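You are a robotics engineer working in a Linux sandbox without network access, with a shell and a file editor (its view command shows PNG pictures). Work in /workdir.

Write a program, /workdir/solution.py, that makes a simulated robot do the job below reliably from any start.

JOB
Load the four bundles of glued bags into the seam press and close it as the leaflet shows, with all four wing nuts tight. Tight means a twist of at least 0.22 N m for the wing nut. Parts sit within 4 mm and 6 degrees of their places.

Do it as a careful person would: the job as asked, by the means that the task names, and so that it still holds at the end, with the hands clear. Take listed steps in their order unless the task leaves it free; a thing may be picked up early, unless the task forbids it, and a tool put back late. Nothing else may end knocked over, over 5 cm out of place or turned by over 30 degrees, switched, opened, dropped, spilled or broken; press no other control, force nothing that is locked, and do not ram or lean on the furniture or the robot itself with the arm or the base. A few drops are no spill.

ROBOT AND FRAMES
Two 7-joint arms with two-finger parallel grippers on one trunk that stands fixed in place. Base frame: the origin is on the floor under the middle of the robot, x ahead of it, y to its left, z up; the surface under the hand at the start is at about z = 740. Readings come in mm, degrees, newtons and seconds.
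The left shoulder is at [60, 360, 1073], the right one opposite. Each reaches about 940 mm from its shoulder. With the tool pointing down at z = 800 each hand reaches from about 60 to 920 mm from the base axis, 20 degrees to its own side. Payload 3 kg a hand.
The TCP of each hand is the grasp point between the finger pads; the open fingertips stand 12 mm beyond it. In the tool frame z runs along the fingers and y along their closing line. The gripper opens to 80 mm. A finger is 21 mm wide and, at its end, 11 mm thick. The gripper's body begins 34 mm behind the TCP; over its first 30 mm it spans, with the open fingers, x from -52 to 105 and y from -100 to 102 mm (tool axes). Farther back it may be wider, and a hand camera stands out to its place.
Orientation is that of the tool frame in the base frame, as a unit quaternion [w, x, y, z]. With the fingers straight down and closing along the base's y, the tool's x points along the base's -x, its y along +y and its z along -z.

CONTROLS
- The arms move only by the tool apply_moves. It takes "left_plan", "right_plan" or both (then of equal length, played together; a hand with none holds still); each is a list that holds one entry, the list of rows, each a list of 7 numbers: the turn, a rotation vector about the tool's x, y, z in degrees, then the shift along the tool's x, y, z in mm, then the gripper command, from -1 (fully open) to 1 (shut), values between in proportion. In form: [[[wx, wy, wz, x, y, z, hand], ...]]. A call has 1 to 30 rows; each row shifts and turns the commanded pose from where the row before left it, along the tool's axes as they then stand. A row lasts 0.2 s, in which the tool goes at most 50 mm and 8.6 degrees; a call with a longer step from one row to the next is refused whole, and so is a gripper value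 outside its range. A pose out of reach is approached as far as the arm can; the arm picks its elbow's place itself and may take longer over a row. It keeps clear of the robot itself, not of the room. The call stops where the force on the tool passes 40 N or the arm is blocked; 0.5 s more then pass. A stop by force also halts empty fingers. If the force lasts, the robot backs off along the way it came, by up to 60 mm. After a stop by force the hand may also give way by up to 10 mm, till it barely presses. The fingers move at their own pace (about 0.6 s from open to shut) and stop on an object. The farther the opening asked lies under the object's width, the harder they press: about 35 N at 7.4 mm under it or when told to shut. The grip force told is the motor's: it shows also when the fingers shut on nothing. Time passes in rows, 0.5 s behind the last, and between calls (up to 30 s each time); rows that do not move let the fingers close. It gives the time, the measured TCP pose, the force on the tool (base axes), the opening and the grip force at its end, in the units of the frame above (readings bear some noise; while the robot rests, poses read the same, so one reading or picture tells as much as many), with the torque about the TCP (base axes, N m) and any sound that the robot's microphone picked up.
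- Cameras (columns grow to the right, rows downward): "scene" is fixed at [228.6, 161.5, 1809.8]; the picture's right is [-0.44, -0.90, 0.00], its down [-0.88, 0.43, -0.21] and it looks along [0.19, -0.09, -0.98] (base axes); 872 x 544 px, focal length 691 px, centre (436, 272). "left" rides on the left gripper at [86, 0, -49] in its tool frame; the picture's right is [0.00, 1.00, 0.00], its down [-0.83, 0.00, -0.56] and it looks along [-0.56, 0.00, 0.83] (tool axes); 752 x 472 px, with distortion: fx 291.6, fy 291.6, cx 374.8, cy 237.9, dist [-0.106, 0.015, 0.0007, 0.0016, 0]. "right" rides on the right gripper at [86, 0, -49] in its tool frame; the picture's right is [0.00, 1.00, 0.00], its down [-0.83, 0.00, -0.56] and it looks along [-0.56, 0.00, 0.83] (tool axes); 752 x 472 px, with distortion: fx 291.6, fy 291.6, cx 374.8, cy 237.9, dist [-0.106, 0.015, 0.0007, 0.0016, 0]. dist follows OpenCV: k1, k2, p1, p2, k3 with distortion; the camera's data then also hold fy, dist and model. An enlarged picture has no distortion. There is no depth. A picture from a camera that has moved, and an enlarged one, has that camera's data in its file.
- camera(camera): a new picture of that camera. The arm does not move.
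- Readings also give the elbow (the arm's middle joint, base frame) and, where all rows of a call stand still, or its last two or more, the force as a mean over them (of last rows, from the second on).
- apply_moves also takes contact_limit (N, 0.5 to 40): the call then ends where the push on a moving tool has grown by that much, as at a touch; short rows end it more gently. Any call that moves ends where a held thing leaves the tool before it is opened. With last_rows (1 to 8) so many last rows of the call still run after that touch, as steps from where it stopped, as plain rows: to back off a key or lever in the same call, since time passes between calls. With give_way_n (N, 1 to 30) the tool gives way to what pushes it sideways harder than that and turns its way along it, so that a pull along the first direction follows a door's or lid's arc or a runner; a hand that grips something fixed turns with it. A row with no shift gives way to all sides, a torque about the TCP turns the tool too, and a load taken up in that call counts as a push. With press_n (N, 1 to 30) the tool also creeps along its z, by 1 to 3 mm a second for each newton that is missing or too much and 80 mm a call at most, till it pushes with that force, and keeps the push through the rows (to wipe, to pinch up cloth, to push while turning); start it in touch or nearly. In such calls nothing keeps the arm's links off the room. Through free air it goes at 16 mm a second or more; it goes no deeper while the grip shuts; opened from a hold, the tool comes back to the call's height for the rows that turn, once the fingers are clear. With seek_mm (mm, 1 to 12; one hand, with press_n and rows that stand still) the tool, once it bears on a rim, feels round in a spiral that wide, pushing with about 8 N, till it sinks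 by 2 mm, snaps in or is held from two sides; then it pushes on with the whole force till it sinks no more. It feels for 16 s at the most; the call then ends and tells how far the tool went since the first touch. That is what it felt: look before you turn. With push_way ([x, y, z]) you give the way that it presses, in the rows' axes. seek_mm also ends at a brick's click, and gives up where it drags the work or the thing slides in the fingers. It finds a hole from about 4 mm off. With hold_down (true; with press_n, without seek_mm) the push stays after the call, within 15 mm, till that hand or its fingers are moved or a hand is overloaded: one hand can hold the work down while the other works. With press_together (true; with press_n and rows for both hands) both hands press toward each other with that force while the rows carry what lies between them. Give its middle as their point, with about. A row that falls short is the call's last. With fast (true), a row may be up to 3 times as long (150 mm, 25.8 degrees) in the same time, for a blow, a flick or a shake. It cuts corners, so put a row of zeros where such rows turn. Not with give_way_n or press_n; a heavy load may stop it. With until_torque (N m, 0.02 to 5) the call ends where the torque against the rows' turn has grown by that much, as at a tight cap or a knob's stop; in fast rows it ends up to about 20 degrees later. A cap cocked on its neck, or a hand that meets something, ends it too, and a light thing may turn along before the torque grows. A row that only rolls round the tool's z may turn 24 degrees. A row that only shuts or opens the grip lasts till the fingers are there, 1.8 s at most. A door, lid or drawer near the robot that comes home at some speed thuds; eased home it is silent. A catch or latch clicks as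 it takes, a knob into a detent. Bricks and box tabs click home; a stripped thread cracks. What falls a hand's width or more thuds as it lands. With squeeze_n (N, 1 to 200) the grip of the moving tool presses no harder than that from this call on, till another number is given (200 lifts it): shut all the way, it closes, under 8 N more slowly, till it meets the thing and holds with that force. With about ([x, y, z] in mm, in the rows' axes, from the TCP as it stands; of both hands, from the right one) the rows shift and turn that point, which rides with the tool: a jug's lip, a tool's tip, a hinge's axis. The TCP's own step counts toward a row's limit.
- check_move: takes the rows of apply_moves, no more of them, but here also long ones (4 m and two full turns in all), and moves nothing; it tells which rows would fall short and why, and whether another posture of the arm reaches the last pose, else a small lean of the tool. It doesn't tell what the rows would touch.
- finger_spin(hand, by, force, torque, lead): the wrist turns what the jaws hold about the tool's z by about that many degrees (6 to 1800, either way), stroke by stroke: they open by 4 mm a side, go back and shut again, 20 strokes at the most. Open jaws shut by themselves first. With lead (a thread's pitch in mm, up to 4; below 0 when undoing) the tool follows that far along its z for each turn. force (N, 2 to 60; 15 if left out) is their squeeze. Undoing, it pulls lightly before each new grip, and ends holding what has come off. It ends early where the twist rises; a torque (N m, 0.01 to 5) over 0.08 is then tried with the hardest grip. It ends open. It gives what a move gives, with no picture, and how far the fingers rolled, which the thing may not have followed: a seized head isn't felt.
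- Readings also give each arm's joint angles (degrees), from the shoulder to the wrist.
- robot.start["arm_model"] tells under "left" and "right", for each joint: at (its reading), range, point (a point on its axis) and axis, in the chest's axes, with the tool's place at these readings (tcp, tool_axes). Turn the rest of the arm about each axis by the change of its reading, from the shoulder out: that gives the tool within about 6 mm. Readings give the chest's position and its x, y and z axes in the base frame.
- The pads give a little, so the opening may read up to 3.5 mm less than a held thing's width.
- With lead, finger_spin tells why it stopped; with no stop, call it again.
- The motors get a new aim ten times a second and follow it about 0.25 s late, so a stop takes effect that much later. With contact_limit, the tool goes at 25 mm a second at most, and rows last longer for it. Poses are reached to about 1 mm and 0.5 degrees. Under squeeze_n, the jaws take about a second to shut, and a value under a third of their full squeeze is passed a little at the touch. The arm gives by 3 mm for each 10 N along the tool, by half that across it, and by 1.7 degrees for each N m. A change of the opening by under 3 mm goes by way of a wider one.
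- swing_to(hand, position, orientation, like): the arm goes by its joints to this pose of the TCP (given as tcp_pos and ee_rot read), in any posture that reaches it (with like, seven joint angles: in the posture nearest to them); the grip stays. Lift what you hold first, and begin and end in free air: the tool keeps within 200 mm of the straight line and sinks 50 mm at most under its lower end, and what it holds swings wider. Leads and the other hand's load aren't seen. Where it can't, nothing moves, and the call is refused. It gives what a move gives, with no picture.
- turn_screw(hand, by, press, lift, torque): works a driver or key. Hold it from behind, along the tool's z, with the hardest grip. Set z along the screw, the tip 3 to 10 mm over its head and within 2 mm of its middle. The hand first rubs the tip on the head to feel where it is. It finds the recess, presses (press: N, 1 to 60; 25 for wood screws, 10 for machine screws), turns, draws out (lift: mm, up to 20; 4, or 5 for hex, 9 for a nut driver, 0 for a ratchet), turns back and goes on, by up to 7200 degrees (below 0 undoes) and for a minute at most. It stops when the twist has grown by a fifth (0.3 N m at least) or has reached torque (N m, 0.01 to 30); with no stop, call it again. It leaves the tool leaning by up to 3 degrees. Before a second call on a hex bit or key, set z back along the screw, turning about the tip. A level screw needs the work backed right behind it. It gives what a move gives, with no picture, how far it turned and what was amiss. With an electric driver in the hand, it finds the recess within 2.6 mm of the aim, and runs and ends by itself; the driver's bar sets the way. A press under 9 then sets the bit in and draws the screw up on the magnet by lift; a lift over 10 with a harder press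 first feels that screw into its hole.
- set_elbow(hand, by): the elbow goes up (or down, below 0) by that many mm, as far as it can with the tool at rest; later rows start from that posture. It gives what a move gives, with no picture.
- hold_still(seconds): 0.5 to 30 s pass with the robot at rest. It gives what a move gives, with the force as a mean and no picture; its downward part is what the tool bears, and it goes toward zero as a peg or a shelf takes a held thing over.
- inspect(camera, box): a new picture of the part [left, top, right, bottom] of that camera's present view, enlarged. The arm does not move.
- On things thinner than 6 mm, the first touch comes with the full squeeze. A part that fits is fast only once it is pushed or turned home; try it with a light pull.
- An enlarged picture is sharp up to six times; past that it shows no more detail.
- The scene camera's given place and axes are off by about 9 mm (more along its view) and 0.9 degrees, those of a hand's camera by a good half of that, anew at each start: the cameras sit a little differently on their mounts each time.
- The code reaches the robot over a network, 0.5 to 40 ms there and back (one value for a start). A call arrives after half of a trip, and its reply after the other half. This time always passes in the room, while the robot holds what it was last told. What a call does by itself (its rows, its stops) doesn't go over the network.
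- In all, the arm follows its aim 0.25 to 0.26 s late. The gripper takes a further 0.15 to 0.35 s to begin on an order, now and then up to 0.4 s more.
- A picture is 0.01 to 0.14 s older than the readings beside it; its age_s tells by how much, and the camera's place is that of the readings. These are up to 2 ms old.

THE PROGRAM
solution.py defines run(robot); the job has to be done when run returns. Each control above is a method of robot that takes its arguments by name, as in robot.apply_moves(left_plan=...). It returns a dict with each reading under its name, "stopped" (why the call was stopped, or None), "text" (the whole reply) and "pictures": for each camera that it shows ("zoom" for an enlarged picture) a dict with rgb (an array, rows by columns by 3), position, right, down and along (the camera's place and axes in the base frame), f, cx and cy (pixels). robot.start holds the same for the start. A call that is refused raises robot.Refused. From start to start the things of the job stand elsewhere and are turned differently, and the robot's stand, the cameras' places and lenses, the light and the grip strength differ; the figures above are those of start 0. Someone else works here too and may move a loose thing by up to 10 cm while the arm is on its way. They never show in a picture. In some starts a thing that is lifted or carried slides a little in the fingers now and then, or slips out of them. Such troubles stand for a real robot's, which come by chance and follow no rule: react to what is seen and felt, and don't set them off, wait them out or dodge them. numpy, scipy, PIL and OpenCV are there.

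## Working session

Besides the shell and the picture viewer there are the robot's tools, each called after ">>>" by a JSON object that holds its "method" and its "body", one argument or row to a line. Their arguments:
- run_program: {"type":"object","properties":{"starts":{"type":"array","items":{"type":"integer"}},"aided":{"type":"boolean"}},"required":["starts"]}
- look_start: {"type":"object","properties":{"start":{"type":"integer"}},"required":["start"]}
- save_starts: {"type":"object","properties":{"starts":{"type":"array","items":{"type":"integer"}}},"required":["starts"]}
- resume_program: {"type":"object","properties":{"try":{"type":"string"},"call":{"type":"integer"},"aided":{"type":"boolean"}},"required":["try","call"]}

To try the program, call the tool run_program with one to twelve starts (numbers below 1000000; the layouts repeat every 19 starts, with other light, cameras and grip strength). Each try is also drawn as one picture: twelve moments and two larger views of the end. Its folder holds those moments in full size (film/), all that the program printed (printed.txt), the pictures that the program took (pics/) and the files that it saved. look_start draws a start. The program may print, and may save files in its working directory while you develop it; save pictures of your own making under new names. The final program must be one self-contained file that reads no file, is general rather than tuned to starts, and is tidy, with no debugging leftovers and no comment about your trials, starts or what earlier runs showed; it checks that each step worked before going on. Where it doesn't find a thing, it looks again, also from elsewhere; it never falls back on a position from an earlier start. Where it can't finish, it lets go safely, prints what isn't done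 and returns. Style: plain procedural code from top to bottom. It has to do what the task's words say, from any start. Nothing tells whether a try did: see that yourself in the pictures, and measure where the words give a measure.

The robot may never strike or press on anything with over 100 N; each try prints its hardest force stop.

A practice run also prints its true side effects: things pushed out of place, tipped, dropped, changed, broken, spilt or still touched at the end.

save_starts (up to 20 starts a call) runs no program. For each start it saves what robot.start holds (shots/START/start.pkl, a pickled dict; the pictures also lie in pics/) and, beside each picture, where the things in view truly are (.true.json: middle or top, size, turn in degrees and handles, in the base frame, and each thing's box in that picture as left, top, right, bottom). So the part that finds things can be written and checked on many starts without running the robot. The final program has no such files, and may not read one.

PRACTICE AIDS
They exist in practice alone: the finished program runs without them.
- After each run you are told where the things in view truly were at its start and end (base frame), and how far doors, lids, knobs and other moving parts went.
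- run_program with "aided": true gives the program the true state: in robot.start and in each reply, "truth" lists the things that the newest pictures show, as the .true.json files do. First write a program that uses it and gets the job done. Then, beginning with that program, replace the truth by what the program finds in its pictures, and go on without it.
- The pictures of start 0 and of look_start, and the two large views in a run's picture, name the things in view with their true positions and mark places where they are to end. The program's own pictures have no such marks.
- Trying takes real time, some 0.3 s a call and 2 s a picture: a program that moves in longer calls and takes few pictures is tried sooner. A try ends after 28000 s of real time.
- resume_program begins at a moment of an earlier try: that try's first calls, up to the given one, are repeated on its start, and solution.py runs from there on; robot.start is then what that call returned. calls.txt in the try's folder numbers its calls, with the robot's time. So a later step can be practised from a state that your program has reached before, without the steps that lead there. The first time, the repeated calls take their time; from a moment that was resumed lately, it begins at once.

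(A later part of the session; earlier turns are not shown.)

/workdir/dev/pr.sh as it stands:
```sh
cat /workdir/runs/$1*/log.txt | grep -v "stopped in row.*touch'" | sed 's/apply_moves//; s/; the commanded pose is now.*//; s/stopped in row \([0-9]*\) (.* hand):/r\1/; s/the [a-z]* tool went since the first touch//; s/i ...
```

```bash
cd /workdir/dev; bash pr.sh 057_start107 200 | grep -n -i -B18 -A24 "does not lie" | cut -c1-200 | head -100
```

```text
215-[394 651s] stud [-1.29 -1.99 -0.25] 0.9
216-[398 660s] left 5.19
217-[403 665s] fit right washer [-1.98 1. -1.42 -0.08 -0.02 0. ] 0.93
218-[403 665s] STEP 10
219-[403 665s] FETCH washer left [698.13 65.17 739.88] rel [ 0. 0. 14.] 79.68 0.0 open 31.57 cost 0.77
220-[410 677s] fit left wing nut [-2.34 -0.36 -0.34 -0.04 -0. 0.1 ] 0.95
221-[411 677s] fit left washer [-0.9 0.88 -1.96 -0.03 -0.02 0. ] 0.95
222-[411 677s] gap 10.71
223-[413 682s] fit left washer [ 2.78 -1.32 0.77 0. -0. 0. ] 0.97
224-[415 687s] opening 20.8 [ 0.4 -0.4 0.4 0.03 0.02 -0.01]
225-[417 689s] in hand [-0.62 -0.12 1.18 0.53 0.23 -0. ] 0.97
226-[419 693s] press left [ 1.92 6.87 2.3 -0.04 -0.02 0.01] 0.79
227-[421 696s] in hand [-0.24 0.15 0.21 0.01 -0.11 -0. ] 0.85
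228-[421 696s] stud [-0.4 0.88 0.02] 0.47
229-[423 701s] touch -4.1
230-[424 714s] * [': [5.2, -1.9, -18.9]', 'r5 sank
231-[425 715s] left 0.99
232-[430 720s] fit left washer [ 6.77 -1.1 -5.17 0.28 0.24 0. ] 0.92
233:The washer does not lie at its place; looking again.
234-[436 726s] press left [-0.52 -3.8 -1.83 0.01 -0.22 -0.19] 0.75
235-[439 726s] spot wing nut [0.87] [654.35 -79.29 740.1 ] 0.42
236-[440 726s] spot wing nut [0.81] [ 729.61 -293.04 739.62] 0.35
237-[441 726s] spot washer [0.57, 0.29] [499.94 -50.28 840.4 ] 0.53
238-[441 726s] spot washer [0.65, 0.83, 0.67, 0.4, 0.32, 0.41] [509.61 -38.4 851.06] 87.05
239-[442 726s] spot washer [0.92, 0.3] [387.82 -56.55 830.74] 0.56
240-[443 726s] spot washer [0.38, 0.27] [448.54 111.17 838.63] 0.33
241-[443 726s] spot washer [0.38, 0.69, 0.74, 0.68, 0.43, 0.69] [448.37 110.21 850.41] 85.37
242-[444 726s] spot washer [0.35, 0.34] [444.77 50.48 818.81] 0.23
243-[444 726s] spot washer [0.37, 0.68, 0.15, 0.68, 0.9, 0.89] [446.65 26.73 829.68] 85.19
244-[445 726s] spot washer [0.41, 0.26] [448.6 111.07 838.74] 0.31
245-[445 726s] spot washer [0.38, 0.69, 0.71, 0.68, 0.41, 0.69] [448.55 110.17 850.41] 85.18
246-[446 726s] spot washer [0.22, 0.2] [446.86 48.96 838.52] 0.24
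247-[446 726s] spot washer [0.18, 0.6, 0.68, 0.66, 0.67, 0.58] [466.91 20.61 850.15] 85.45
248-[447 726s] spot washer [0.47, 0.54] [445.27 9.37 818.29] 0.15
249-[447 726s] spot washer [0.51, 0.39, 0.4, 0.83, 0.83, 0.44] [447.29 9.29 829.65] 85.64
250-[448 726s] spot washer [0.14, 0.55] [517.61 -46.55 763.34] 0.15
251-[448 726s] spot washer [0.7, 0.78, 0.0, 0.65, 0.22, 0.28] [532.02 -19.68 774.61] 87.93
252-[448 726s] survey left {'washer': 1} 3
253-[454 742s] spot washer [0.97] [390.54 -58.17 828.14] 0.38
254-[455 742s] spot washer [0.15] [446.65 110.5 850.77] 85.17
255-[456 742s] spot washer [0.13] [446.54 112.57 852.31] 84.56
256-[457 742s] spot washer [0.23, 0.37] [ 373.89 -503.15 740.92] 0.09
257-[457 742s] spot washer [0.42, 0.61, 0.63, 0.61, 0.45, 0.25] [ 362.05 -481.97 750.97] 89.98
```

```bash
cd /workdir/dev; bash pr.sh 057_start104 200 | sed -n 139,200p | cut -c1-200; echo ------; bash pr.sh 057_start107 200 | sed -n 257,330p | cut -c1-200
```

```text
[255 390s] spot washer [0.29, 0.64, 0.32, 0.57, 0.33, 0.31] [441.16 -75.21 861.07] 89.83
[256 390s] spot washer [0.32, 0.33] [462.48 123.88 848.61] 0.07
[256 390s] spot washer [0.3, 0.65, 0.2, 0.67, 0.68, 0.69] [441.81 122.82 859.26] 89.87
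[257 390s] spot washer [0.36, 0.31] [708.05 194.21 770.57] 0.14
[257 390s] spot washer [0.35, 0.94, 0.93, 0.8, 0.82, 0.96] [724.24 188.17 781.78] 85.01
[258 390s] spot washer [0.12, 0.16] [432.37 539.8 739.77] 0.08
[258 390s] spot washer [0.16, 0.3, 0.25, 0.23, 0.23, 0.22] [436.95 523.71 750.99] 89.13
[259 390s] spot washer [0.12, 0.13] [480.17 539.45 739.96] 0.04
[259 390s] spot washer [0.13, 0.28, 0.26, 0.27, 0.27, 0.15] [464.11 523.66 750.97] 89.13
[259 390s] survey left {'washer': 1} 2
[264 408s] survey right {} 2
[264 408s] FETCH bundle left [ 309.19 -372.74 740.01] rel [20. -0. 24.] 47.27 0.0 open 65 cost 1.93
[266 415s] ! swing refused left [ 558.9 259.8 1231.1] [ 302.02 -354.07 964.01]
[270 424s] fit left bundle [-0.89 -0.62 -0.01 0. 0.03 -0.25] 1.0
[270 424s] gap 46.0
[272 429s] fit left bundle [-1.46 0.9 -0.89 -0. -0.02 -0.1 ] 1.0
[274 434s] opening 54.1 [-0.5 -0.2 0.5 -0.03 -0.01 0.04]
[278 443s] in hand [-0.59 -0.5 0.16 0.17 0.05 -0.38] 0.98
[278 443s] fit left middle board [ 0.3 -2.63 -1.62 -0.01 0.03 -0.01] 0.86
[281 449s] left 5.71
[286 455s] fit left middle board [ 1.19 -0.57 -0.04 -0. -0.01 0.02] 0.96
[286 455s] fit left bundle [ 1. -0.36 0.55 0.02 -0.01 -0.09] 1.0
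[286 455s] STEP 5
[286 455s] FETCH top board left [638.87 345.83 741.03] rel [ 0. 0. 26.5] 41.01 0.0 open 26 cost 0.78
[293 466s] fit left top board [ 0.02 -3.65 -1.23 0.05 -0.11 -0.07] 0.98
[293 466s] gap 48.31
[295 471s] fit left top board [ 0.62 0.16 0.45 0.22 -0.05 0.04] 0.91
[297 476s] opening 15.9 [-0.3 -1.2 0.2 -0.07 -0.25 -0.06]
[299 478s] press right [ 1.37 0.94 1.09 0.04 -0.13 0.01] 0.93
[301 484s] in hand [-0.22 -0.72 0.79 0.26 0.15 -0.29] 0.98
[303 485s] fit right top board [2.47 0.23 0.56 0.07 0.08 0.17] 0.92
[305 489s] hop [0. 0.] False -7.1 [ 0.1 -0.6 -3.2 -0.01 -0.04 0.04]
[307 494s] left 4.04
[312 499s] fit left top board [-1.22 -1.21 0.72 0.37 -0.07 0.03] 0.93
[312 499s] press left [-1.35 -1.01 0.68 -0.03 -0.08 0.06] 0.9
[312 499s] STEP 6
[312 499s] FETCH clamp bar left [581.74 -5.74 739.31] rel [-24. 0. 14.5] 1.11 0.0 open 34 cost 0.8
[317 506s] press left [ 2.56 0.32 0.09 -0.07 -0.02 0.06] 0.91
[317 506s] fit left wing nut [ 0.48 0.26 -0.06 -0. 0. 0.11] 0.93
[317 506s] fit left clamp bar [-0.23 0.53 0.02 0. -0. -0.15] 1.0
[317 506s] gap 12.8
[319 511s] fit left clamp bar [ 0.03 -0.5 0.92 0. 0.01 0.06] 0.84
[321 516s] opening 23.2 [ 0. 0.5 -0.2 0.05 0.04 -0.01]
[325 524s] in hand [ 0.11 -0.45 -1.12 0.95 0.54 0.01] 0.94
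[325 524s] studs [ 2.38 1.74 0.5 -0. 0. 0.13] 0.89
[328 530s] hop [0. 0.] True -3.4 [ 0.2 0.6 -2.2 0.02 0. 0.02]
[330 532s] hop [1.5 0. ] True -2.3 [-1.1 -0.5 0.6 -0.04 -0.05 0.01]
[332 535s] hop [0.75 1.3 ] True -1.8 [-0.4 0.9 1.7 -0.01 0.08 -0.02]
[334 537s] hop [-0.75 1.3 ] True -2.1 [ 0.6 0. 0.3 -0.01 -0.03 -0.02]
[336 540s] hop [-1.5 0. ] True -2.2 [-0.4 0.1 0.1 -0.02 -0.02 0.01]
[338 542s] hop [-0.75 -1.3 ] True -3.8 [ 0.5 0.2 0.4 -0.02 -0.01 0.01]
[340 545s] hop [ 0.75 -1.3 ] False -7.0 [ 0.1 0.1 -0.7 -0.04 -0.03 0.01]
[342 550s] left 3.48
[347 555s] fit left clamp bar [-0.42 0.37 -1.94 -0.05 -0.11 -0.09] 0.98
[347 555s] STEP 7
[347 555s] FETCH clamp bar left [ 540.15 -119.78 740.57] rel [24. 0. 14.5] -89.64 0.0 open 33.12 cost 0.97
[352 564s] press left [-1.65 -0.59 -1.34 0. 0.06 -0.27] 0.84
[352 564s] fit left wing nut [-0.24 -0.85 0.07 0. -0. -0.31] 0.95
[352 564s] fit left clamp bar [ 0.6 1.12 -1.2 0.01 -0. -0.13] 0.91
[352 564s] gap 8.52
[354 570s] fit left clamp bar [ 0.3 -0.37 0.09 0. -0. -0.03] 0.93
[356 575s] opening 23.1 [-0.6 -0.1 0.1 0.01 -0.05 0.03]
------
[457 742s] spot washer [0.42, 0.61, 0.63, 0.61, 0.45, 0.25] [ 362.05 -481.97 750.97] 89.98
[458 742s] spot washer [0.67, 0.37] [502.86 -61.63 840.17] 0.8
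[458 742s] spot washer [0.77, 0.81, 0.45, 0.64, 0.62, 0.73] [513.09 -65.23 851.1 ] 86.62
[459 742s] spot washer [0.29, 0.43] [ 446.18 -482.07 740.1 ] 0.09
[459 742s] spot washer [0.44, 0.84, 0.74, 0.69, 0.68, 0.69] [ 452.74 -501.49 750.89] 84.65
[460 742s] spot washer [0.28, 0.33] [437.34 -91.01 818.73] 0.09
[460 742s] spot washer [0.38, 0.34, 0.34, 0.3, 0.41, 0.41] [440.86 -92.68 829.98] 88.5
[461 742s] spot washer [0.67, 0.37] [502.87 -61.64 840.19] 0.8
[461 742s] spot washer [0.76, 0.79, 0.52, 0.64, 0.74, 0.73] [513.09 -65.22 851.11] 86.67
[462 742s] spot washer [0.31, 0.36] [ 446.29 -481.55 740.17] 0.13
[462 742s] spot washer [0.41, 0.82, 0.71, 0.68, 0.69, 0.69] [ 452.73 -501.56 750.94] 84.69
[463 742s] spot washer [0.5, 0.1] [449.2 -21.83 818.74] 0.14
[463 742s] spot washer [0.51, 0.71, 0.71, 0.68, 0.32, 0.17] [447.56 -21.69 830. ] 85.35
[464 742s] spot washer [0.6, 0.39] [502.98 -64.95 850.48] 0.85
[464 742s] spot washer [0.6, 0.67, 0.38, 0.41, 0.41, 0.45] [502.7 -65.04 854.75] 20.84
[464 742s] survey right {'washer': 1} 3
[472 761s] spot wing nut [0.84] [ 732.31 -293.43 740.15] 0.14
[473 761s] spot washer [0.9] [390.42 -58.12 830.12] 1.01
[473 761s] survey left {} 3
[480 774s] fit right washer [-2.03 1.58 -1.38 0.09 -0.11 -0. ] 0.85
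[480 774s] STEP 11
[480 774s] FETCH washer right [599.28 20.46 739.75] rel [ 0. 0. 14.] 102.74 0.0 open 32 cost 1.09
[485 780s] press right [-0.8 -2.68 -1.21 0.03 0. 0.19] 0.75
[485 780s] fit right wing nut [ 0.83 1.02 0. -0.01 0. -0.03] 0.91
[486 780s] fit right washer [ 0.14 -0.38 -0.22 -0.03 -0.01 0. ] 0.97
[486 780s] gap 11.7
[488 786s] fit right washer [-0. 0.99 0.21 -0.01 0. 0. ] 0.95
[490 791s] opening 20.6 [ 0.4 -1.3 -0.1 0.02 0.01 -0.03]
[492 793s] in hand [ 0.12 -0.28 0.83 -0.07 -0.04 0. ] 0.99
[494 796s] press right [-0.45 -1.7 -0.11 0.04 0.02 0.18] 0.91
[496 798s] in hand [-0.12 -0.11 0.06 -0.18 0.1 -0. ] 0.98
[496 798s] stud [1.09 0.9 0.39] 0.96
[500 806s] left 5.71
[505 811s] fit right washer [ 1.52 0.06 -1.24 -0.16 0.12 0. ] 0.86
[505 811s] STEP 12
[505 811s] FETCH wing nut right [656.39 -80.39 740.33] rel [ 0. 0. 21.] 30.45 0.0 open 52 cost 0.05
[510 817s] press right [-1.07 -1.42 -0.2 -0.01 0.06 0.05] 0.85
[511 817s] fit right wing nut [ 1.43 0.92 -0.74 0. 0.02 0.22] 0.89
[511 817s] gap 14.69
[513 823s] fit right wing nut [ 0.6 0.57 -0.08 -0. -0. 0.17] 0.86
[515 829s] opening 40.6 [ 0.3 -0.8 0.3 0.01 0. -0.02]
[517 832s] in hand [ 0.45 0.82 0.32 -0.94 -0.52 0.47] 0.9
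[519 837s] press right [ 1.21 2.68 0.29 -0. 0. -0.24] 0.8
[521 839s] in hand [-0.05 -0.05 0.17 1.26 -0.15 -0.04] 0.84
[521 839s] stud [ 1.74 -1.06 0.35] 0.92
[523 844s] touch -2.6 [-0.5 -0.1 0.5 -0.03 -0.02 -0.01]
[524 849s] * [': [-0.4, -0.4, -0.8]', 'r5 sank
[525 856s] turned 223.7 5.18 [ 1.4 -3.9 3. -0.02 0.04 0.04]
[526 857s] pull 865.1 [ 3. -1.5 -1.2 0.05 -0.03 0.02]
[527 858s] pull 865.1 [ 2.5 -1. -6.6 0.01 -0.03 -0.01]
[531 871s] stroke [-0.37 -0.65 -1.01] 180.98 False [ 0.6 -2.9 0.1 0.01 0. -0.05] 40.7 40.7
[535 880s] stroke [ 0.03 -0.05 -1.13] 361.05 False [ 2.6 1.4 0.9 0.01 -0.01 -0.02] 40.8 40.8
[539 889s] stroke [-0.87 1.35 -0.76] 541.32 False [-0.1 -0.6 0.1 0.02 -0.02 0.01] 40.7 40.7
[543 898s] stroke [-0.47 1.65 -1.88] 720.69 False [ 3.7 -2.6 -0.7 0.07 -0.13 0.04] 41.0 41.0
[547 908s] stroke [ 1.43 0.55 -0.41] 901.33 False [-2.5 0. 0.3 -0.02 -0.01 -0.05] 40.8 40.8
[551 918s] stroke [ 0.43 -1.25 0.06] 1082.27 False [-3.5 -0.9 0.2 0. 0. -0.03] 40.7 40.7
[555 928s] stroke [-0.47 -0.55 -0.86] 1262.69 False [-3. 2.4 -0.8 0.01 0. -0.01] 40.9 40.9
[559 938s] stroke [-1.07 1.85 0.81] 1442.5 False [ 3.4 -2.3 -0.1 -0.06 -0.03 0.02] 41.0 41.0
[563 948s] stroke [-1.87 0.65 -0.81] 1622.62 False [ 0. -2.4 0.8 0.1 -0.08 -0.02] 40.7 40.7
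[567 956s] stroke [-0.57 0.65 -0.4 ] 1735.27 False [ 5. 0.5 -0.9 -0.05 -0.13 0.03] 40.7 40.7
[570 961s] STEP 13
[570 961s] FETCH wing nut left [659.95 22.79 739.95] rel [ 0. 0. 21.] 4.97 0.0 open 52 cost 0.05
[578 972s] fit left wing nut [-0.68 0.06 -0.98 0.03 -0.01 0.36] 0.95
[578 972s] gap 14.91
[580 977s] fit left wing nut [ 0.12 -0.25 0.14 -0. -0. -0. ] 0.85
[582 982s] opening 40.9 [-0.5 0.7 0.4 0.03 0.03 -0.01]
[584 984s] in hand [-0.22 -0.29 -0.2 0.4 0.03 0.01] 0.79
[586 991s] press left [-5.64 2.55 -0.69 -0. -0.01 -0.67] 0.66
[588 993s] in hand [ 0. 0.72 0.53 0.94 -0.18 -0.02] 0.75
[588 993s] stud [ 2.09 -2.23 0.45] 0.75
[590 998s] touch -2.4 [-0.7 0.3 0.7 0.01 0. -0.01]
[591 1003s] * [': [0.2, 0.2, -0.5]', 'r5 sank
[592 1009s] turned 223.18 5.17 [-3.4 -2. 3.7 0.03 -0.01 0.02]
[593 1010s] pull 864.8 [-2.9 -1.4 0.9 -0.04 0. 0. ]
```

```bash
cd /workdir/dev; wc -l p*.py; cat p2_arm.py
```

```text
  359 p1_geom.py
  152 p2_arm.py
   24 p3_aid.py
  435 p3_find.py
  237 p4_plan.py
  719 p5_job.py
 1926 total
# ---------------------------------------------------------------- arms and hand cameras

DOWN = np.diag([-1., 1, -1])
SIDE = {'left': 1, 'right': -1}
OTHER = {'left': 'right', 'right': 'left'}
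MOUNT = frame((86, 0, -49), np.array([[0, -.8269, -.5624], [1, 0, 0], [0, -.5624, .8269]]))
TIP = 12
state = {}


def order(control, **arguments):
    """Call one of the robot's controls and keep its readings."""
    reply = getattr(state['robot'], control)(**arguments)
    state['readings'].update(reply)
    state['calls'] = state.get('calls', 0) + 1  # DEV
    note_call(control, reply)  # DEV
    return reply


def reading(hand, name):
    return np.array(state['readings'][hand + '_' + name], float)


def tool(hand):
    return frame(reading(hand, 'tcp_pos'), Rotation.from_quat(np.roll(reading(hand, 'ee_rot'), -1)).as_matrix())


def tool_at(p, yaw, tilt=0.):
    return frame(p, turn('z', yaw) @ turn('y', tilt) @ DOWN)


def bearing(hand, p):
    return np.degrees(np.arctan2(p[1] - 360 * SIDE[hand], p[0] - 60))


def radius(hand, p):
    return np.hypot(p[1] - 360 * SIDE[hand], p[0] - 60)


def easy_yaw(hand, p):
    """The tool's yaw at which the wrist is in the middle of its range."""
    return bearing(hand, p) - 45 * SIDE[hand]


def tool_yaw(hand, T):
    return nearest(np.degrees(np.arctan2(-T[0, 1], T[1, 1])), easy_yaw(hand, T[:3, 3]))


def wrist(hand, G):
    return tool_yaw(hand, G) - easy_yaw(hand, G[:3, 3])


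def play(hand, rows, **options):
    """Run rows of (turn, shift) with the hand's present grip, till they end or the call is stopped."""
    rows = [[float(v) for v in row] + [state['grip'][hand]] for row in rows]
    for first in range(0, len(rows), 30):
        reply = order('apply_moves', **{hand + '_plan': [rows[first:first + 30]]}, **options)
        if reply['stopped']:
            break
    return reply


def rows_to(hand, start, goal, pace):
    """Rows along a straight line, eased in and out, that turn the wrist the way that it can go."""
    yaws = [tool_yaw(hand, T) for T in (start, goal)]
    leans = [turn('z', -yaw) @ T[:3, :3] for yaw, T in zip(yaws, (start, goal))]
    lean = Rotation.from_matrix(leans[0].T @ leans[1]).as_rotvec(degrees=True)
    travel = goal[:3, 3] - start[:3, 3]
    size = max(np.linalg.norm(travel) / 45, (abs(yaws[1] - yaws[0]) + np.linalg.norm(lean)) / 8) / pace
    n = int(np.ceil(size)) + (2 if size > 1 else 0)
    weights = np.ones(max(n, 1))
    if n > 2:
        weights[[0, -1]] = .4
    rows, last = [], start
    for t in np.cumsum(weights) / weights.sum():
        here = frame(start[:3, 3] + t * travel,
                     turn('z', yaws[0] + t * (yaws[1] - yaws[0])) @ leans[0] @ twist(np.r_[0, 0, 0, t * lean])[:3, :3])
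        rows.append(np.roll(untwist(inv(last) @ here), 3))
        last = here
    return rows


def go(hand, *goals, pace=1., **options):
    """Move the tool through these poses and let it settle."""
    rows, start = [], tool(hand)
    for goal in goals:
        rows += rows_to(hand, start, goal, pace)
        start = goal
    return play(hand, rows + [np.zeros(6)] * 2, **options)


def glide(hand, *goals, pace=.3, limit=None, give_way=30):
    """A short move in the yielding mode, which is the exact one; tells whether the tool touched something."""
    options = {'contact_limit': limit} if limit else {}
    return bool(go(hand, *goals, pace=pace, give_way_n=give_way, **options)['stopped'])


def swing(hand, goal):
    """Move by the joints to a pose in free air, ending with the elbow straight up; failing that, in a straight line."""
    p = goal[:3, 3] - 207 * goal[:3, 2]
    out, high = radius(hand, p) - 88, p[2] - 1073
    d = np.clip(np.hypot(out, high), 210, 715)
    shoulder = 75.4 - np.degrees(np.arctan2(high, out) + np.arccos((327 ** 2 + d * d - 393 ** 2) / (654 * d)))
    elbow = 206.7 - np.degrees(np.arccos((327 ** 2 + 393 ** 2 - d * d) / (654 * 393)))
    like = [-SIDE[hand] * bearing(hand, p), shoulder, 0, elbow, 0, 180 - shoulder - elbow,
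            SIDE[hand] * (tool_yaw(hand, goal) - bearing(hand, p))]
    try:
        order('swing_to', hand=hand, position=goal[:3, 3].tolist(), like=[float(q) for q in like],
              orientation=np.roll(Rotation.from_matrix(goal[:3, :3]).as_quat(), 1).tolist())
    except state['robot'].Refused:
        log('    ! swing refused', hand, tool(hand)[:3, 3], goal[:3, 3])  # DEV
        go(hand, goal, pace=.7)
    order('hold_still', seconds=.5)


def open_to(hand, opening, **options):
    state['grip'][hand] = float(np.clip(1 - opening / 40, -1, 1))
    play(hand, [np.zeros(6)] * 2, **options)
    return float(reading(hand, 'opening'))


def look(hand, at=None, width=None):
    """A picture of the hand's camera, enlarged to about that width round a point if one is given."""
    T = tool(hand)
    if at is None:
        pic = order('camera', camera=hand)['pictures'][hand]
    else:
        lens = state['lens'][hand]
        point = put(inv(T @ state['mount'][hand]), [at])
        size = np.array(lens['rgb'].shape[1::-1])
        half = np.minimum(max(lens['f'] * width / max(point[0, 2], 1) / 2, size[0] / 12) * size / size[0], size / 2)
        centre = np.clip(pixels(lens, point)[0], half, size - half)
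        corners = [int(v) for v in np.r_[centre - half, centre + half]]
        pic = order('inspect', camera=hand, box=corners)['pictures']['zoom']
    pic = dict(pic, hand=hand, tool=T, camera=T @ state['mount'][hand], opening=float(reading(hand, 'opening')))
    keep(pic)  # DEV
    return pic


def aimed_at(point, distance, yaw, tilt=0., below=0.):
    """The tool's pose from which its camera sees a point, that many degrees under the picture's middle."""
    R = tool_at((0, 0, 0), yaw, tilt)[:3, :3]
    ray = R @ MOUNT[:3, :3] @ turn('x', -below)[:, 2]
    return frame(np.asarray(point) - distance * ray - R @ MOUNT[:3, 3], R)


def begin(robot):
    state.update(robot=robot, readings=dict(robot.start), mount={hand: MOUNT for hand in SIDE},
                 lens={hand: robot.start['pictures'].get(hand) for hand in SIDE},
                 grip={hand: -1. for hand in SIDE}, things=[], failed=[], refuted=[], started=False)
```

```bash
cd /workdir/dev; sed -n 1,380p p5_job.py
```

```text
# ---------------------------------------------------------------- picking and placing

# Heights over the table: a carried part's underside, and a nut's where it takes the thread and on its washer.
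CARRY, THREAD_TOP, NUT_SEAT = 135, 106.3, 99
PITCH = 1.25
# No part on its own weighs on the hand with this many newtons; a corner of the press weighs more.
HEAVIEST = 7
# How far the wrist turns to each side of its middle.
SWING = 112
# The grips on a nut that is on its stud: width between the fingers, height of the fingertips, turn of the hand.
ACROSS_TIPS, ON_HUB = (42, 9, 90), (16.6, 4, 0)
CLEAR_OF_WINGS = 52
HOPS = [(0, 0)] + [(r * np.cos(a), r * np.sin(a)) for r, n in ((1, 6), (2, 12)) for a in np.arange(n) * 2 * np.pi / n]


class Setback(Exception):
    """A step went wrong in a way that a new look and another try may mend."""


def refit(pic, thing, sigma, more=()):
    """The pose of a thing in a picture, where the other things and more shapes may hide parts of it."""
    sigma = np.array(sigma, float)
    if thing['name'] == 'washer':
        sigma[5] = .01
    pose, quality = fit_well(pic, SHAPE[thing['name']], thing['pose'], sigma, covers(thing) + list(more))
    log('    fit', pic['hand'], thing['name'], untwist(inv(thing['pose']) @ pose), quality)  # DEV
    return pose, quality


def hand_shape(hand):
    return [(HAND + finger_shape(reading(hand, 'opening')), tool(hand))]


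def close_look(hand, part):
    return look(hand, middle(part['name'], part['pose']), 170) if part['name'] in SMALL else look(hand)


def back(G, distance):
    return G @ frame((0, 0, -distance))


def refresh_press(pic):
    pose, quality = fit_press(pic, [3, 3, 1, .2, .2, 1])
    if quality > .75 and in_view(pic, put(bed()['pose'], surface('bed'))).mean() > .5:
        move_press(bed(), pose)


def refresh_neighbours(pic, part):
    """Measure anew the press and the loose things round a part, so that the gaps between them are known."""
    for thing in [bed()] + loose_parts():
        points = put(thing['pose'], surface(thing['name']))
        distance = np.linalg.norm(points[:, :2] - part['pose'][:2, 3], axis=1).min()
        if thing is bed() and distance < 130:
            refresh_press(pic)
        elif thing is not part and distance < 70:
            pose, quality = refit(pic, thing, [3, 3, 1, .2, .2, 1])
            if quality > .75 and in_view(pic, points).mean() > .5:
                thing['pose'] = lying(pose)


def sight(hand, part, sigma, pic=None):
    """Measure a loose part anew, from close by."""
    pose, quality = refit(pic or close_look(hand, part), part, sigma)
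    if quality < .62:
        state['refuted'].append(part['pose'])
        raise Setback('is not where it was seen')
    part['pose'] = lying(pose)


def hover(way):
    """Bring the open fingers high over a part, with the other hand out of the way."""
    hand, G = way['hand'], back(grip_pose(way), 120)
    way['tried'] = grip_pose(way)
    park(OTHER[hand], G[:2, 3])
    rise(hand)
    swing(hand, up(G, 80))
    state['grip'][hand] = 1 - way['opening'] / 40
    go(hand, G)
    if np.linalg.norm((tool(hand) - G)[:3, 3]) > 15:
        raise Setback('is out of reach for this grip')


def close_in(way):
    """Bring the open fingers down round a part, guided by the hand's camera."""
    hand, part = way['hand'], way['part']
    blocked = glide(hand, back(grip_pose(way), 26), pace=.12, limit=8)
    if not blocked:
        sight(hand, part, [1, 1, 1, 1, 1, 1] if toppled(part) else [1.3, 1.3, .6, .1, .1, 1])
        G = grip_pose(way)
        touched = glide(hand, back(G, 21), G, pace=.08, limit=6)
        blocked = (inv(tool(hand)) @ G)[2, 3] > (2.5 if touched else 5)
    if blocked:
        log('  blocked', untwist(inv(tool(hand)) @ grip_pose(way)), ft(hand))  # DEV
        raise Setback('could not be reached: the hand was stopped')
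    if toppled(part) and part['name'] == 'wing nut':
        glide(hand, up(tool(hand), -2.5), pace=.01, limit=1.5)
        log('  ground', tool(hand)[2, 3] - grip_pose(way)[2, 3], ft(hand))  # DEV


def reach(way):
    """Put the open fingers round a loose part; tells whether there was room for the hand."""
    hand, part = way['hand'], way['part']
    log('FETCH', part['name'], hand, part['pose'][:3, 3], 'rel', way['rel'][:3, 3], wrist(hand, grip_pose(way)), lean_of(way['rel']), 'open', way['opening'], 'cost', way['cost'])  # DEV
    hover(way)
    pic = look(hand)
    refresh_neighbours(pic, part)
    sigma = [4, 4, 4, 2, 2, 2] if toppled(part) else [4, 4, 1.5, .3, .3, 3]
    sight(hand, part, sigma, None if part['name'] in SMALL else pic)
    gap = room(grip_pose(way), way['width'], obstacles(state['things'], part['pose'], part))
    log('  gap', gap)  # DEV
    if gap < ROOM - 1:
        state['failed'].append(grip_pose(way))
        return False
    state['grip'][hand] = 1 - (way['width'] + np.clip(gap, ROOM, 10)) / 40
    close_in(way)
    return True


def grip(way):
    """Shut the fingers on a part, and check by their opening that they hold it."""
    opening = open_to(way['hand'], 0)
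    log('  opening', opening, ft(way['hand']))  # DEV
    if way['rough']:
        way['width'] = max(opening, 8)
    if not way['width'] - 4 < opening < way['width'] + 2:
        raise Setback('was not gripped')
    way.update(held=inv(grip_pose(way)) @ way['part']['pose'], origin=tool(way['hand']), ground=footing(way['part']))


def held_fast(hand, height, step, most, **options):
    """Lift the hand by that height, step by step; tells whether what it holds pulled back with over that force."""
    for _ in range(int(np.ceil(height / step))):
        glide(hand, up(tool(hand), step), pace=.07, **options)
        log('  pull', tool(hand)[2, 3], ft(hand))  # DEV
        if reading(hand, 'force')[2] < -most:
            return True
    return False


def draw_out(way):
    """Lift a part clear of the press, making sure that the press does not come along."""
    if held_fast(way['hand'], TABLE + CARRY - way['part']['pose'][2, 3], 6, HEAVIEST, give_way=4):
        raise Setback('is stuck')
    check_hold(way)


def fetch(way):
    """Grip a part and lift it; tells whether there was room for the hand."""
    hand, part = way['hand'], way['part']
    if not reach(way):
        return False
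    grip(way)
    if not on_table(way['ground']):
        draw_out(way)
    out = back(tool(hand), 25)
    carry(way, out, up(out, max(TABLE + CARRY - part['pose'][2, 3] - 22, 15)))
    return True


def holding(way):
    return 'origin' in way and state['grip'][way['hand']] > .9 and reading(way['hand'], 'opening') > way['width'] - 4


def check_hold(way):
    way['part']['pose'] = tool(way['hand']) @ way['held']
    if not holding(way):
        raise Setback('slipped out of the fingers')


def carry(way, *goals):
    stopped = go(way['hand'], *goals, pace=.6)['stopped']
    check_hold(way)
    if stopped:
        raise Setback('met something on its way')


def measure_hold(way, pic=None):
    """See how the part sits between the fingers."""
    part = way['part']
    check_hold(way)
    pic = pic or close_look(way['hand'], part)
    across = np.abs(way['held'][1, :3])
    sigma = np.r_[2 - 1.6 * across, .5 + 1.5 * across]
    if part['name'] == 'washer':
        sigma = np.array([1.5, 1.5, 2, 1.5, 1.5, .01])
    pose, quality = best_of(fit_well(pic, SHAPE[part['name']], part['pose'], sigma * [1, 1, 1, k, k, k])
                            for k in (.5, 3))
    log('    in hand', untwist(inv(part['pose']) @ pose), quality)  # DEV
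    if quality < .55:
        raise Setback('has shifted in the fingers')
    way['held'], part['pose'] = inv(pic['tool']) @ pose, pose


def lower(way, depth, limit=4, **options):
    """Lower a held part that far, or till a second touch confirms the first; gives the way that is left."""
    hand = way['hand']
    z = tool(hand)[2, 3] - depth
    for _ in range(2):
        touched = glide(hand, up(tool(hand), z - tool(hand)[2, 3]), pace=.07, limit=limit, **options)
        check_hold(way)
        if not touched:
            break
    log('  left', tool(hand)[2, 3] - z)  # DEV
    return tool(hand)[2, 3] - z


def over(way, place, height):
    """The tool's pose that holds the part over a place in the press, its underside that high above the bed's."""
    return bed()['pose'] @ up(place, height - place[2, 3]) @ way['spin'] @ inv(way['held'])


def let_go(way, gap=5):
    """Open the fingers by a little, and draw them back."""
    hand = way['hand']
    state['grip'][hand] = 1 - (way['width'] + gap) / 40
    glide(hand, back(tool(hand), 1))
    open_to(hand, way['width'] + gap)
    glide(hand, back(tool(hand), 30), pace=.2)


def set_down(way, G):
    """Take a held part to the table, where the tool's pose G puts it; the hand travels upright."""
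    hand, body = way['hand'], put(way['held'], surface(way['part']['name']))
    ends = [tool(hand), back(G, 25)]
    path = [ends[0], *[tool_at(T[:3, 3], tool_yaw(hand, T)) for T in ends], ends[1]]
    high = max(tool(hand)[2, 3], TABLE + CARRY - min((body @ T[2, :3]).min() for T in path))
    carry(way, *[up(T, high - T[2, 3]) for T in path], up(back(G, 25), 4), back(up(G, 8), 8))
    lower(way, 22)
    let_go(way)


def shift(way):
    """Take a part to another spot on the table, and look how it has come to lie where that is unsure."""
    part, unsure = way['part'], toppled(way['part']) or way['rough']
    log('SHIFT to', way['goal'][:3, 3], lean_of(way['goal']), 'part lean', np.degrees(np.arccos(min(1, (way['goal'] @ way['held'])[2, 2]))))  # DEV
    if fetch(way):
        set_down(way, way['goal'])
        part['pose'] = flat(np.r_[part['pose'][:2, 3], TABLE], yaw_of(part['pose']))
        if unsure:
            survey()


def slide(way):
    """Tip a bar over, or drag a part by bearing on it, and look where it has come to lie."""
    hand, part = way['hand'], way['part']
    log('SLIDE', way['stroke'])  # DEV
    if reach(way):
        start = tool(hand)
        if part['name'] != 'bar on edge' and glide(hand, up(start, -8), pace=.03, limit=3):
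            glide(hand, up(tool(hand), -2), pace=.03)
        log('  pressed', (tool(hand) - start)[:3, 3], ft(hand))  # DEV
        if glide(hand, shifted(tool(hand), way['stroke']), pace=.1, limit=12):
            state['failed'].append(start)
        log('  pushed', (tool(hand) - start)[:3, 3], ft(hand))  # DEV
        glide(hand, back(tool(hand), 30), pace=.2)
        part.update(way['moved'], lost=True)
        survey()


def seat(way, place, **options):
    """Lower a part onto what lies under its place, and let go."""
    check_hold(way)
    if lower(way, way['part']['pose'][2, 3] - bed()['pose'][2, 3] - place[2, 3] + 5, **options) > 9.5:
        raise Setback('does not go down to its place')
    let_go(way)


def lay_bundle(way, place):
    """Lower a bundle into its pocket, guided by a picture that shows both."""
    hand = way['hand']
    carry(way, over(way, place, CARRY))
    carry(way, over(way, place, place[2, 3] + 28))
    pic = look(hand)
    measure_hold(way, pic)
    under = top_board()
    pose, quality = refit(pic, under, [2, 2, 1, .1, .1, .4])
    if quality < .6:
        raise Setback('was not put in: the press is not where it was seen')
    move_press(under, pose)
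    glide(hand, over(way, place, place[2, 3] + 20), pace=.1)
    seat(way, place)


def thread_on(way, place, hop):
    """Lower a part onto its studs, trying a little to each side where it meets their tops."""
    hand = way['hand']
    glide(hand, over(way, place, STUD_TOP + 4), pace=.15)
    top, last = tool(hand)[2, 3] - 4, np.zeros(2)
    for offset in hop * np.array(HOPS):
        if (offset != last).any():
            glide(hand, shifted(tool(hand), np.r_[offset - last, 3]), pace=.1)
        last = offset
        touched = glide(hand, up(tool(hand), top - 8 - tool(hand)[2, 3]), pace=.04, limit=3)
        log('  hop', offset, touched, tool(hand)[2, 3] - top, ft(hand))  # DEV
        check_hold(way)
        if not touched or tool(hand)[2, 3] < top - 4:
            return seat(way, place, limit=5, give_way=2)
    raise Setback('does not go onto the studs')


def lay_board(way, place):
    """The other hand's camera, which stays at rest, sees first the press and then the board held over it."""
    hand, part = way['hand'], way['part']
    pic = look(OTHER[hand], put(bed()['pose'], [0, 0, 55]), 380)
    seen_bed, bed_quality = fit_press(pic, [3, 3, 1, .2, .2, .5], hand_shape(hand))
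    carry(way, over(way, place, CARRY))
    measure_hold(way)
    carry(way, over(way, place, STUD_TOP + 12))
    pic = look(OTHER[hand], put(bed()['pose'], [0, 0, STUD_TOP + 15]), 340)
    seen_part, part_quality = refit(pic, part, [3, 3, 1, .3, .3, .5], hand_shape(hand))
    if min(bed_quality, part_quality) < .62:
        raise Setback('was not put in: the press is not where it was seen')
    move_press(bed(), level(part['pose']) @ inv(level(seen_part)) @ level(seen_bed))
    thread_on(way, place, 1.6)


def lay_bar(way, place):
    """Hold a bar beside its two studs, so that one picture shows it and them; then lower it onto them."""
    hand = way['hand']
    outward = 35 * np.sign(place[0, 3]) * bed()['pose'][:3, 0]
    carry(way, shifted(over(way, place, CARRY), outward))
    carry(way, shifted(over(way, place, STUD_TOP + 15), outward))
    pic = look(hand)
    measure_hold(way, pic)
    studs = [piece for b in (-1, 1) for piece in stud(place[0, 3], STUD_Y * b, place[2, 3])]
    pose, quality = fit_well(pic, studs, bed()['pose'], [2, 2, 1, .1, .1, .3], covers(bed()))
    log('    studs', untwist(inv(bed()['pose']) @ pose), quality)  # DEV
    if quality < .55:
        raise Setback('was not put in: the studs are not where they were seen')
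    move_press(bed(), pose)
    glide(hand, over(way, place, STUD_TOP + 8), pace=.2)
    thread_on(way, place, 1.5)


def aim_at_stud(way, place):
    """Bring a washer or nut close over its stud, guided by a picture that shows both."""
    hand, part = way['hand'], way['part']
    measure_hold(way)
    carry(way, over(way, place, CARRY + 15))
    pose, press_quality = fit_press(look(hand), [3, 3, 1, .1, .1, .5])
    if press_quality > .7:
        move_press(bed(), pose)
    glide(hand, over(way, place, STUD_TOP + 15), pace=.2)
    check_hold(way)
    foot = bed()['pose'] @ flat((*place[:2, 3], 0), 0)
    pic = look(hand, put(foot, [0, 0, STUD_TOP + 5]), 130)
    measure_hold(way, pic)
    in_hand = [(SHAPE[part['name']], part['pose'])]
    seen, quality = fit_well(pic, stud(0, 0, place[2, 3] + 1), foot, [2, 2, 1, .03, .03, .01], in_hand)
    log('    stud', tool(hand)[:3, :3].T @ (seen - foot)[:3, 3], quality)  # DEV
    if quality > .58:
        move_press(bed(), shifted(bed()['pose'], put(seen, [0, 0, STUD_TOP]) - put(foot, [0, 0, STUD_TOP])))
    elif press_quality < .7:
        raise Setback('was not put in: the stud is not where it was seen')
    glide(hand, over(way, place, STUD_TOP + 4), pace=.15)


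def seek(way):
    """Feel round for the stud, and push the part onto it."""
    play(way['hand'], [np.zeros(6)] * 5, press_n=8, seek_mm=4)
    check_hold(way)


def lay_washer(way, place):
    """Lower a washer onto its stud, feeling for the stud if the washer meets its top."""
    hand = way['hand']
    aim_at_stud(way, place)
    top = tool(hand)[2, 3] - 4
    if glide(hand, up(tool(hand), -12), pace=.04, limit=3):
        log('  touch', tool(hand)[2, 3] - top)  # DEV
        seek(way)
    if tool(hand)[2, 3] > top - 5:
        raise Setback('does not go onto its stud')
    seat(way, place, limit=5, give_way=2)


def roll(hand, degrees, step, axis=(0, 0, 1), **options):
    """Turn the tool clockwise, as seen from above, in rows of that many degrees.
```

```bash
cd /workdir/dev; sed -n 380,719p p5_job.py
```

```text
    """Turn the tool clockwise, as seen from above, in rows of that many degrees.

    Gives how far it turned, and whether it was stopped.
    """
    n, before = int(abs(degrees) / step) + 1, wrist(hand, tool(hand))
    reply = play(hand, [np.r_[np.multiply(axis, degrees / n), 0, 0, 0]] * n + [np.zeros(6)] * 2, **options)
    return before - wrist(hand, tool(hand)), bool(reply['stopped'])


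def face(way, kind):
    """Choose, of the two grips of that kind on a nut, the one that leaves the wrist a long turn."""
    width, tip, spin = kind
    rels = [flat((0, 0, 0), spin + half) @ tool_at((0, 0, tip + TIP), 0) for half in (0, 180)]
    rel = min(rels, key=lambda rel: abs(wrist(way['hand'], way['part']['pose'] @ rel) - 25))
    way.update(width=width, opening=width + 10, rel=rel)


def screw(way, most, step, torque):
    """Turn down the nut between the open fingers, stroke by stroke; gives the angle at which the twist rose, if any."""
    hand, nut = way['hand'], way['part']
    start, turned = nut['pose'], 0
    while True:
        opening = open_to(hand, 0)
        if not way['width'] - 4 < opening < way['width'] + 7:
            raise Setback('was not gripped')
        stroke = min(wrist(hand, tool(hand)) + SWING, most - turned)
        angle, stopped = roll(hand, stroke, step, until_torque=torque, give_way_n=30)
        turned += angle
        nut['pose'] = up(start, -turned / 360 * PITCH) @ flat((0, 0, 0), -turned)
        off = (grip_pose(way) - tool(hand))[:3, 3]
        log('  stroke', off, turned, stopped, ft(hand), opening, reading(hand, 'opening'))  # DEV
        if reading(hand, 'opening') < way['width'] - 4:
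            raise Setback('slipped out of the fingers')
        if stopped or turned > most - 20:
            let_go(way, CLEAR_OF_WINGS - way['width'])
            return turned if stopped else None
        open_to(hand, CLEAR_OF_WINGS)
        onto_nut, half_turn_back = [np.r_[0, 0, 0, .7 * off @ tool(hand)[:3, :3]]], [[0, 0, -22.5, 0, 0, 0]] * 8
        play(hand, onto_nut + half_turn_back + [np.zeros(6)] * 2, give_way_n=30)


def over_washer(nut):
    return nut['pose'][2, 3] - bed()['pose'][2, 3] - NUT_SEAT


def run_down(way):
    """Spin a nut that has just taken the thread down to a little over its washer, so that the boards stay level."""
    hand, nut = way['hand'], way['part']
    open_to(hand, CLEAR_OF_WINGS)
    face(way, ACROSS_TIPS)
    glide(hand, grip_pose(way), pace=1)
    screw(way, (over_washer(nut) - .5) / PITCH * 360, 23, .15)


def start_thread(way):
    """Turn a nut on the top of its stud, and try with a light pull whether the thread has taken."""
    hand, nut = way['hand'], way['part']
    seek(way)
    turning = dict(axis=-way['held'][:3, 2], about=way['held'][:3, 3].tolist())
    angle, jammed = roll(hand, wrist(hand, tool(hand)) + SWING, 8, press_n=4, until_torque=.15, **turning)
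    check_hold(way)
    pose = level(nut['pose'])
    log('  turned', angle, over_washer(nut), ft(hand))  # DEV
    if jammed:
        roll(hand, -angle - 10, 8, give_way_n=30, **turning)
        raise Setback('went onto its stud crooked')
    if not held_fast(hand, 8, 2, 4.5):
        raise Setback('did not take the thread')
    pose[2, 3] = bed()['pose'][2, 3] + THREAD_TOP - angle / 360 * PITCH
    nut.update(pose=pose, loaded=True)
    attempt(run_down, dict(part=nut, hand=hand))


def lay_nut(way, place):
    """Set a nut on its stud, with the wrist wound up for a long first turn, and screw it on."""
    hand = way['hand']
    way['spin'] = way['spin'] @ flat((0, 0, 0), SWING - wrist(hand, over(way, place, STUD_TOP)))
    aim_at_stud(way, place)
    top = tool(hand)[2, 3] - 4  # DEV
    if not glide(hand, up(tool(hand), -12), pace=.03, limit=3):
        raise Setback('missed its stud')
    log('  touch', tool(hand)[2, 3] - top, ft(hand))  # DEV
    start_thread(way)


def sits(name, pose, place):
    """Whether a part in that pose lies flat at a place in the press; one that is down on its studs can't be far off."""
    off = inv(bed()['pose'] @ place) @ pose
    askew = 0 if name in SMALL else abs(nearest(yaw_of(off), 0, 180))
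    return (np.linalg.norm(off[:2, 3]) < (3.6 if name == 'bundle' else 8) and abs(off[2, 3]) < 3.6
            and lean_of(off) < (1.2 if name in STACK else 5) and askew < 4)


def check_seat(hand, part, place):
    """Look from above whether a part lies at its place."""
    name, before, under = part['name'], part['pose'], top_board()
    go(hand, up(tool(hand), max(TABLE + place[2, 3] + 80, TABLE + 165) - tool(hand)[2, 3]))
    part['pose'] = bed()['pose'] @ place
    pic = close_look(hand, part)
    if name == 'bundle':
        pose, quality = refit(pic, under, [2, 2, 1, .1, .1, .5])
        if quality > .7:
            move_press(under, pose)
    pose, quality = refit(pic, part, [2, 2, 2, 1, 1, 1])
    part['loaded'] = quality > .6 and sits(name, pose, place)
    part['pose'] = bed()['pose'] @ place if part['loaded'] else pose if quality > .6 else before
    if part['loaded'] and is_board(part):
        refresh_press(pic)
    return part['loaded']


def put_back(way):
    """Set a held part down where it was taken or, if that was not on the table, on a free spot."""
    way['part']['pose'] = tool(way['hand']) @ way['held']
    draw_out(way)
    free = None if on_table(way['ground']) else way_to_shift(settable([way]), state['things'], easy_to_take)
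    set_down(way, free['goal'] if free else way['origin'])


def release(way):
    """Let go of what the hand still holds: on the table if it can be taken there, else on what lies under it."""
    hand = way['hand']
    try:
        if holding(way):
            put_back(way)
    except (Setback, state['robot'].Refused):
        if holding(way):
            glide(hand, up(tool(hand), TABLE + TIP - tool(hand)[2, 3]), pace=.07, limit=4)
    open_to(hand, max(way['width'] + 5, reading(hand, 'opening')))
    go(hand, back(tool(hand), 30), pace=.4)


def attempt(action, way, *arguments):
    """Do something with a part; if that goes wrong, empty the hand and look at everything anew."""
    part = way['part']
    try:
        return action(way, *arguments)
    except Setback as trouble:
        print(f"The {part['name']} {trouble}; looking again.")
    except state['robot'].Refused as refusal:
        print(f"A move for the {part['name']} was refused ({refusal}); looking again.")
    state['setbacks'] = state.get('setbacks', 0) + 1  # DEV
    state['failed'] += [way['tried']] if 'tried' in way else []
    release(way)
    if state['setbacks'] > MAX_SETBACKS: raise KeyboardInterrupt  # DEV
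    part['lost'] = not part['loaded']
    survey()
    return False


def easy_to_take(part, things, most=3):
    """Whether a part can be picked with ease from among these things when its turn comes."""
    if part['name'] not in STACK:
        things = [thing for thing in things if thing['name'] not in STACK]
        things += [dict(name=name, pose=bed()['pose'] @ place) for name, place, _ in STEPS if name in STACK]
    return any(way['cost'] < most for way in ways_to_pick(part, things))


def move_aside(parts, works=easy_to_take):
    """Take the first of these parts that a hand can get at to a better spot; tells whether there was one."""
    for part in parts:
        way = way_to_better(part, state['things'], works)
        if way:
            attempt(slide if 'stroke' in way else shift, way)
            return True
    return False


def clear_round_press():
    """Move aside the small parts that the hands could not get at once the press stands loaded."""
    for _ in range(12):
        later = [part for part in loose_parts() if part['name'] not in STACK]
        if not move_aside(part for part in later if not easy_to_take(part, state['things'], 6)):
            break


def choose_first_pocket():
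    """Turn the bed's frame so that the first bundle goes in on the side away from the nearest clamp bar."""
    if 'step' in state: return  # DEV
    sides = [(inv(bed()['pose']) @ part['pose'])[1, 3] for part in loose_parts() if part['name'] == 'clamp bar']
    if min(sides, key=abs, default=0) > 0:
        bed()['pose'] = bed()['pose'] @ flat((0, 0, 0), 180)


def loaded(name):
    return [thing for thing in state['things'] if thing['loaded'] and thing['name'] == name]


def loose_parts():
    return [thing for thing in known() if not thing['loaded'] and thing['name'] != 'leaflet']


def gap_between(part, other):
    points = [put(thing['pose'], surface(thing['name'])) for thing in (part, other)]
    return cKDTree(points[0]).query(points[1])[0].min()


def neighbours(parts):
    """The loose parts that lie close to any of these, the nearest first."""
    gaps = [(gap_between(part, other), other) for part in parts for other in loose_parts() if other is not part]
    return [other for gap, other in sorted(gaps, key=lambda pair: pair[0]) if gap < 25]


def put_in(way, place, lay):
    """Bring a part to its place, unless it has fallen right there, and check it; tells whether it is there now."""
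    hand, part = way['hand'], way['part']
    if apart(part['pose'], bed()['pose'] @ place) < 6:
        if part['name'] == 'wing nut' and lean_of(part['pose']) < 10 and reach(way):
            grip(way)
            start_thread(way)
            return True
        hover(way)
        if check_seat(hand, part, place @ way['spin']):
            return True
    if not fetch(way):
        return False
    lay(way, place)
    if not part['loaded'] and not check_seat(hand, part, place @ way['spin']):
        raise Setback('does not lie at its place')
    return True


def load(name, place, lay):
    """Put a part of that kind at a place in the press; parts that have fallen onto something are seen to first."""
    def best_way(parts, things, most=20):
        ways = [way_to_load(part, bed()['pose'] @ place, things) for part in parts if part['name'] == name]
        return min((way for way in ways if way and way['cost'] < most), key=lambda way: way['cost'], default=None)

    for tries in range(20):
        wanted = [part for part in loose_parts() if KIND[part['name']] == name]
        astray = [part for part in loose_parts() if not on_table(footing(part))] if tries < 8 else []
        way = best_way(astray, state['things'])
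        if not way and move_aside(astray):
            continue
        way = way or best_way(wanted, state['things'])
        if way:
            if attempt(put_in, way, place, lay):
                return True
        elif not move_aside(wanted, lambda moved, others: best_way([moved], others, 8)):
            if not move_aside(neighbours(wanted)):
                survey()
    return False


# ---------------------------------------------------------------- tightening

# The twist, in N m, that each nut must hold: well over the 0.22 that is asked for.
TIGHT = .4
# How far the fingers turn on a nut's hub before they bear on its wings, and a little more.
PLAY, LITTLE = 30, 12


def tighten(way):
    """Turn a nut with its wings borne by the fingers; tells whether it held against the twist at once."""
    hand, nut = way['hand'], way['part']
    face(way, ON_HUB)
    log('TIGHTEN', hand, nut['pose'][:3, 3], wrist(hand, grip_pose(way)))  # DEV
    hover(way)
    refresh_press(look(hand))
    pic, p = close_look(hand, nut), nut['pose'][:3, 3]
    hub = guesses(pic, around(p, 7), .6, 'wing nut', [resting('wing nut', p[2])], 1)[0]
    poses = [hub @ flat((0, 0, 0), yaw) for yaw in range(0, 180, 15)] + [nut['pose']]
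    pose, quality = best_of(fit(pic, SHAPE['wing nut'], pose, [1.5, 1.5, 1, .3, .3, 6], covers(nut)) for pose in poses)
    log('    nut', untwist(inv(nut['pose']) @ pose), quality, over_washer(dict(pose=pose)))  # DEV
    if quality < .62:
        raise Setback('is not seen on its stud')
    nut['pose'] = level(pose)
    face(way, ON_HUB)
    go(hand, back(grip_pose(way), 70))
    close_in(way)
    turned = screw(way, 400 + 360 * max(0, over_washer(nut) - 2) / PITCH, 1.5, TIGHT)
    nut['pose'] = nut['pose'] @ flat((0, 0, 0), PLAY)
    return turned is not None and turned < PLAY + LITTLE and over_washer(nut) < 3.5


def tighten_all(nuts):
    """Tighten the nuts crosswise, round after round, till none of them gives any more."""
    for _ in range(12):
        checkpoint(16 + _)  # DEV
        for nut in nuts:
            hand = min(SIDE, key=lambda hand: abs(radius(hand, nut['pose'][:3, 3]) - 530))
            nut['tight'] = attempt(tighten, dict(part=nut, hand=hand))
        if all(nut['tight'] for nut in nuts):
            break


STACK = ('bundle', 'middle board', 'top board')
STEPS = ([('bundle', flat((0, POCKET_Y * side, 24), 0), lay_bundle) for side in (1, -1)]
         + [('middle board', flat((0, 0, 42), 0), lay_board)]
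         + [('bundle', flat((0, POCKET_Y * side, 48), 0), lay_bundle) for side in (1, -1)]
         + [('top board', flat((0, 0, 66), 0), lay_board)]
         + [('clamp bar', flat((STUD_X * end, 0, 78), 90), lay_bar) for end in (1, -1)]
         + [('washer', flat((STUD_X * a, STUD_Y * b, 90), 0), lay_washer) for a, b in CORNERS]
         + [('wing nut', flat((STUD_X * a, STUD_Y * b, NUT_SEAT), 0), lay_nut) for a, b in CORNERS])


def do_job():
    """Go through the leaflet's steps, as far as they can be done."""
    if not get_ready():
        return
    choose_first_pocket()
    k = -1  # DEV
    for name, place, lay in STEPS:
        k += 1  # DEV
        if k < state.get('step', 0): continue  # DEV
        checkpoint(k)  # DEV
        if name in STACK:
            clear_round_press()
        if not load(name, place, lay):
            return
    seats = [bed()['pose'] @ place for name, place, _ in STEPS if name == 'wing nut']
    tighten_all([min(loaded('wing nut'), key=lambda nut: apart(nut['pose'], place)) for place in seats])


def report():
    """Print what is not done."""
    left = {name: COUNT[name] - len(loaded(name)) for name, _, _ in STEPS}
    undone = [f'{count} x {name} to put in' for name, count in left.items() if count]
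    loose = sum(not nut.get('tight') for nut in loaded('wing nut')) + left['wing nut']
    undone += [f'{loose} x wing nut to tighten'] if loose else []
    if undone:
        print('Not done: ' + ', '.join(undone) + '.')
    else:
        print('The press is loaded and closed, and all four wing nuts are tight.')


def run(robot):
    begin(robot)
    restore()  # DEV
    try:
        do_job()
        for hand in SIDE:
            park(hand)
    except robot.Refused as refusal:
        print('The robot refused a call:', refusal)
    except KeyboardInterrupt:  # DEV
        print('ABORT')  # DEV
    finally:  # DEV
        dump()  # DEV
    report()
```

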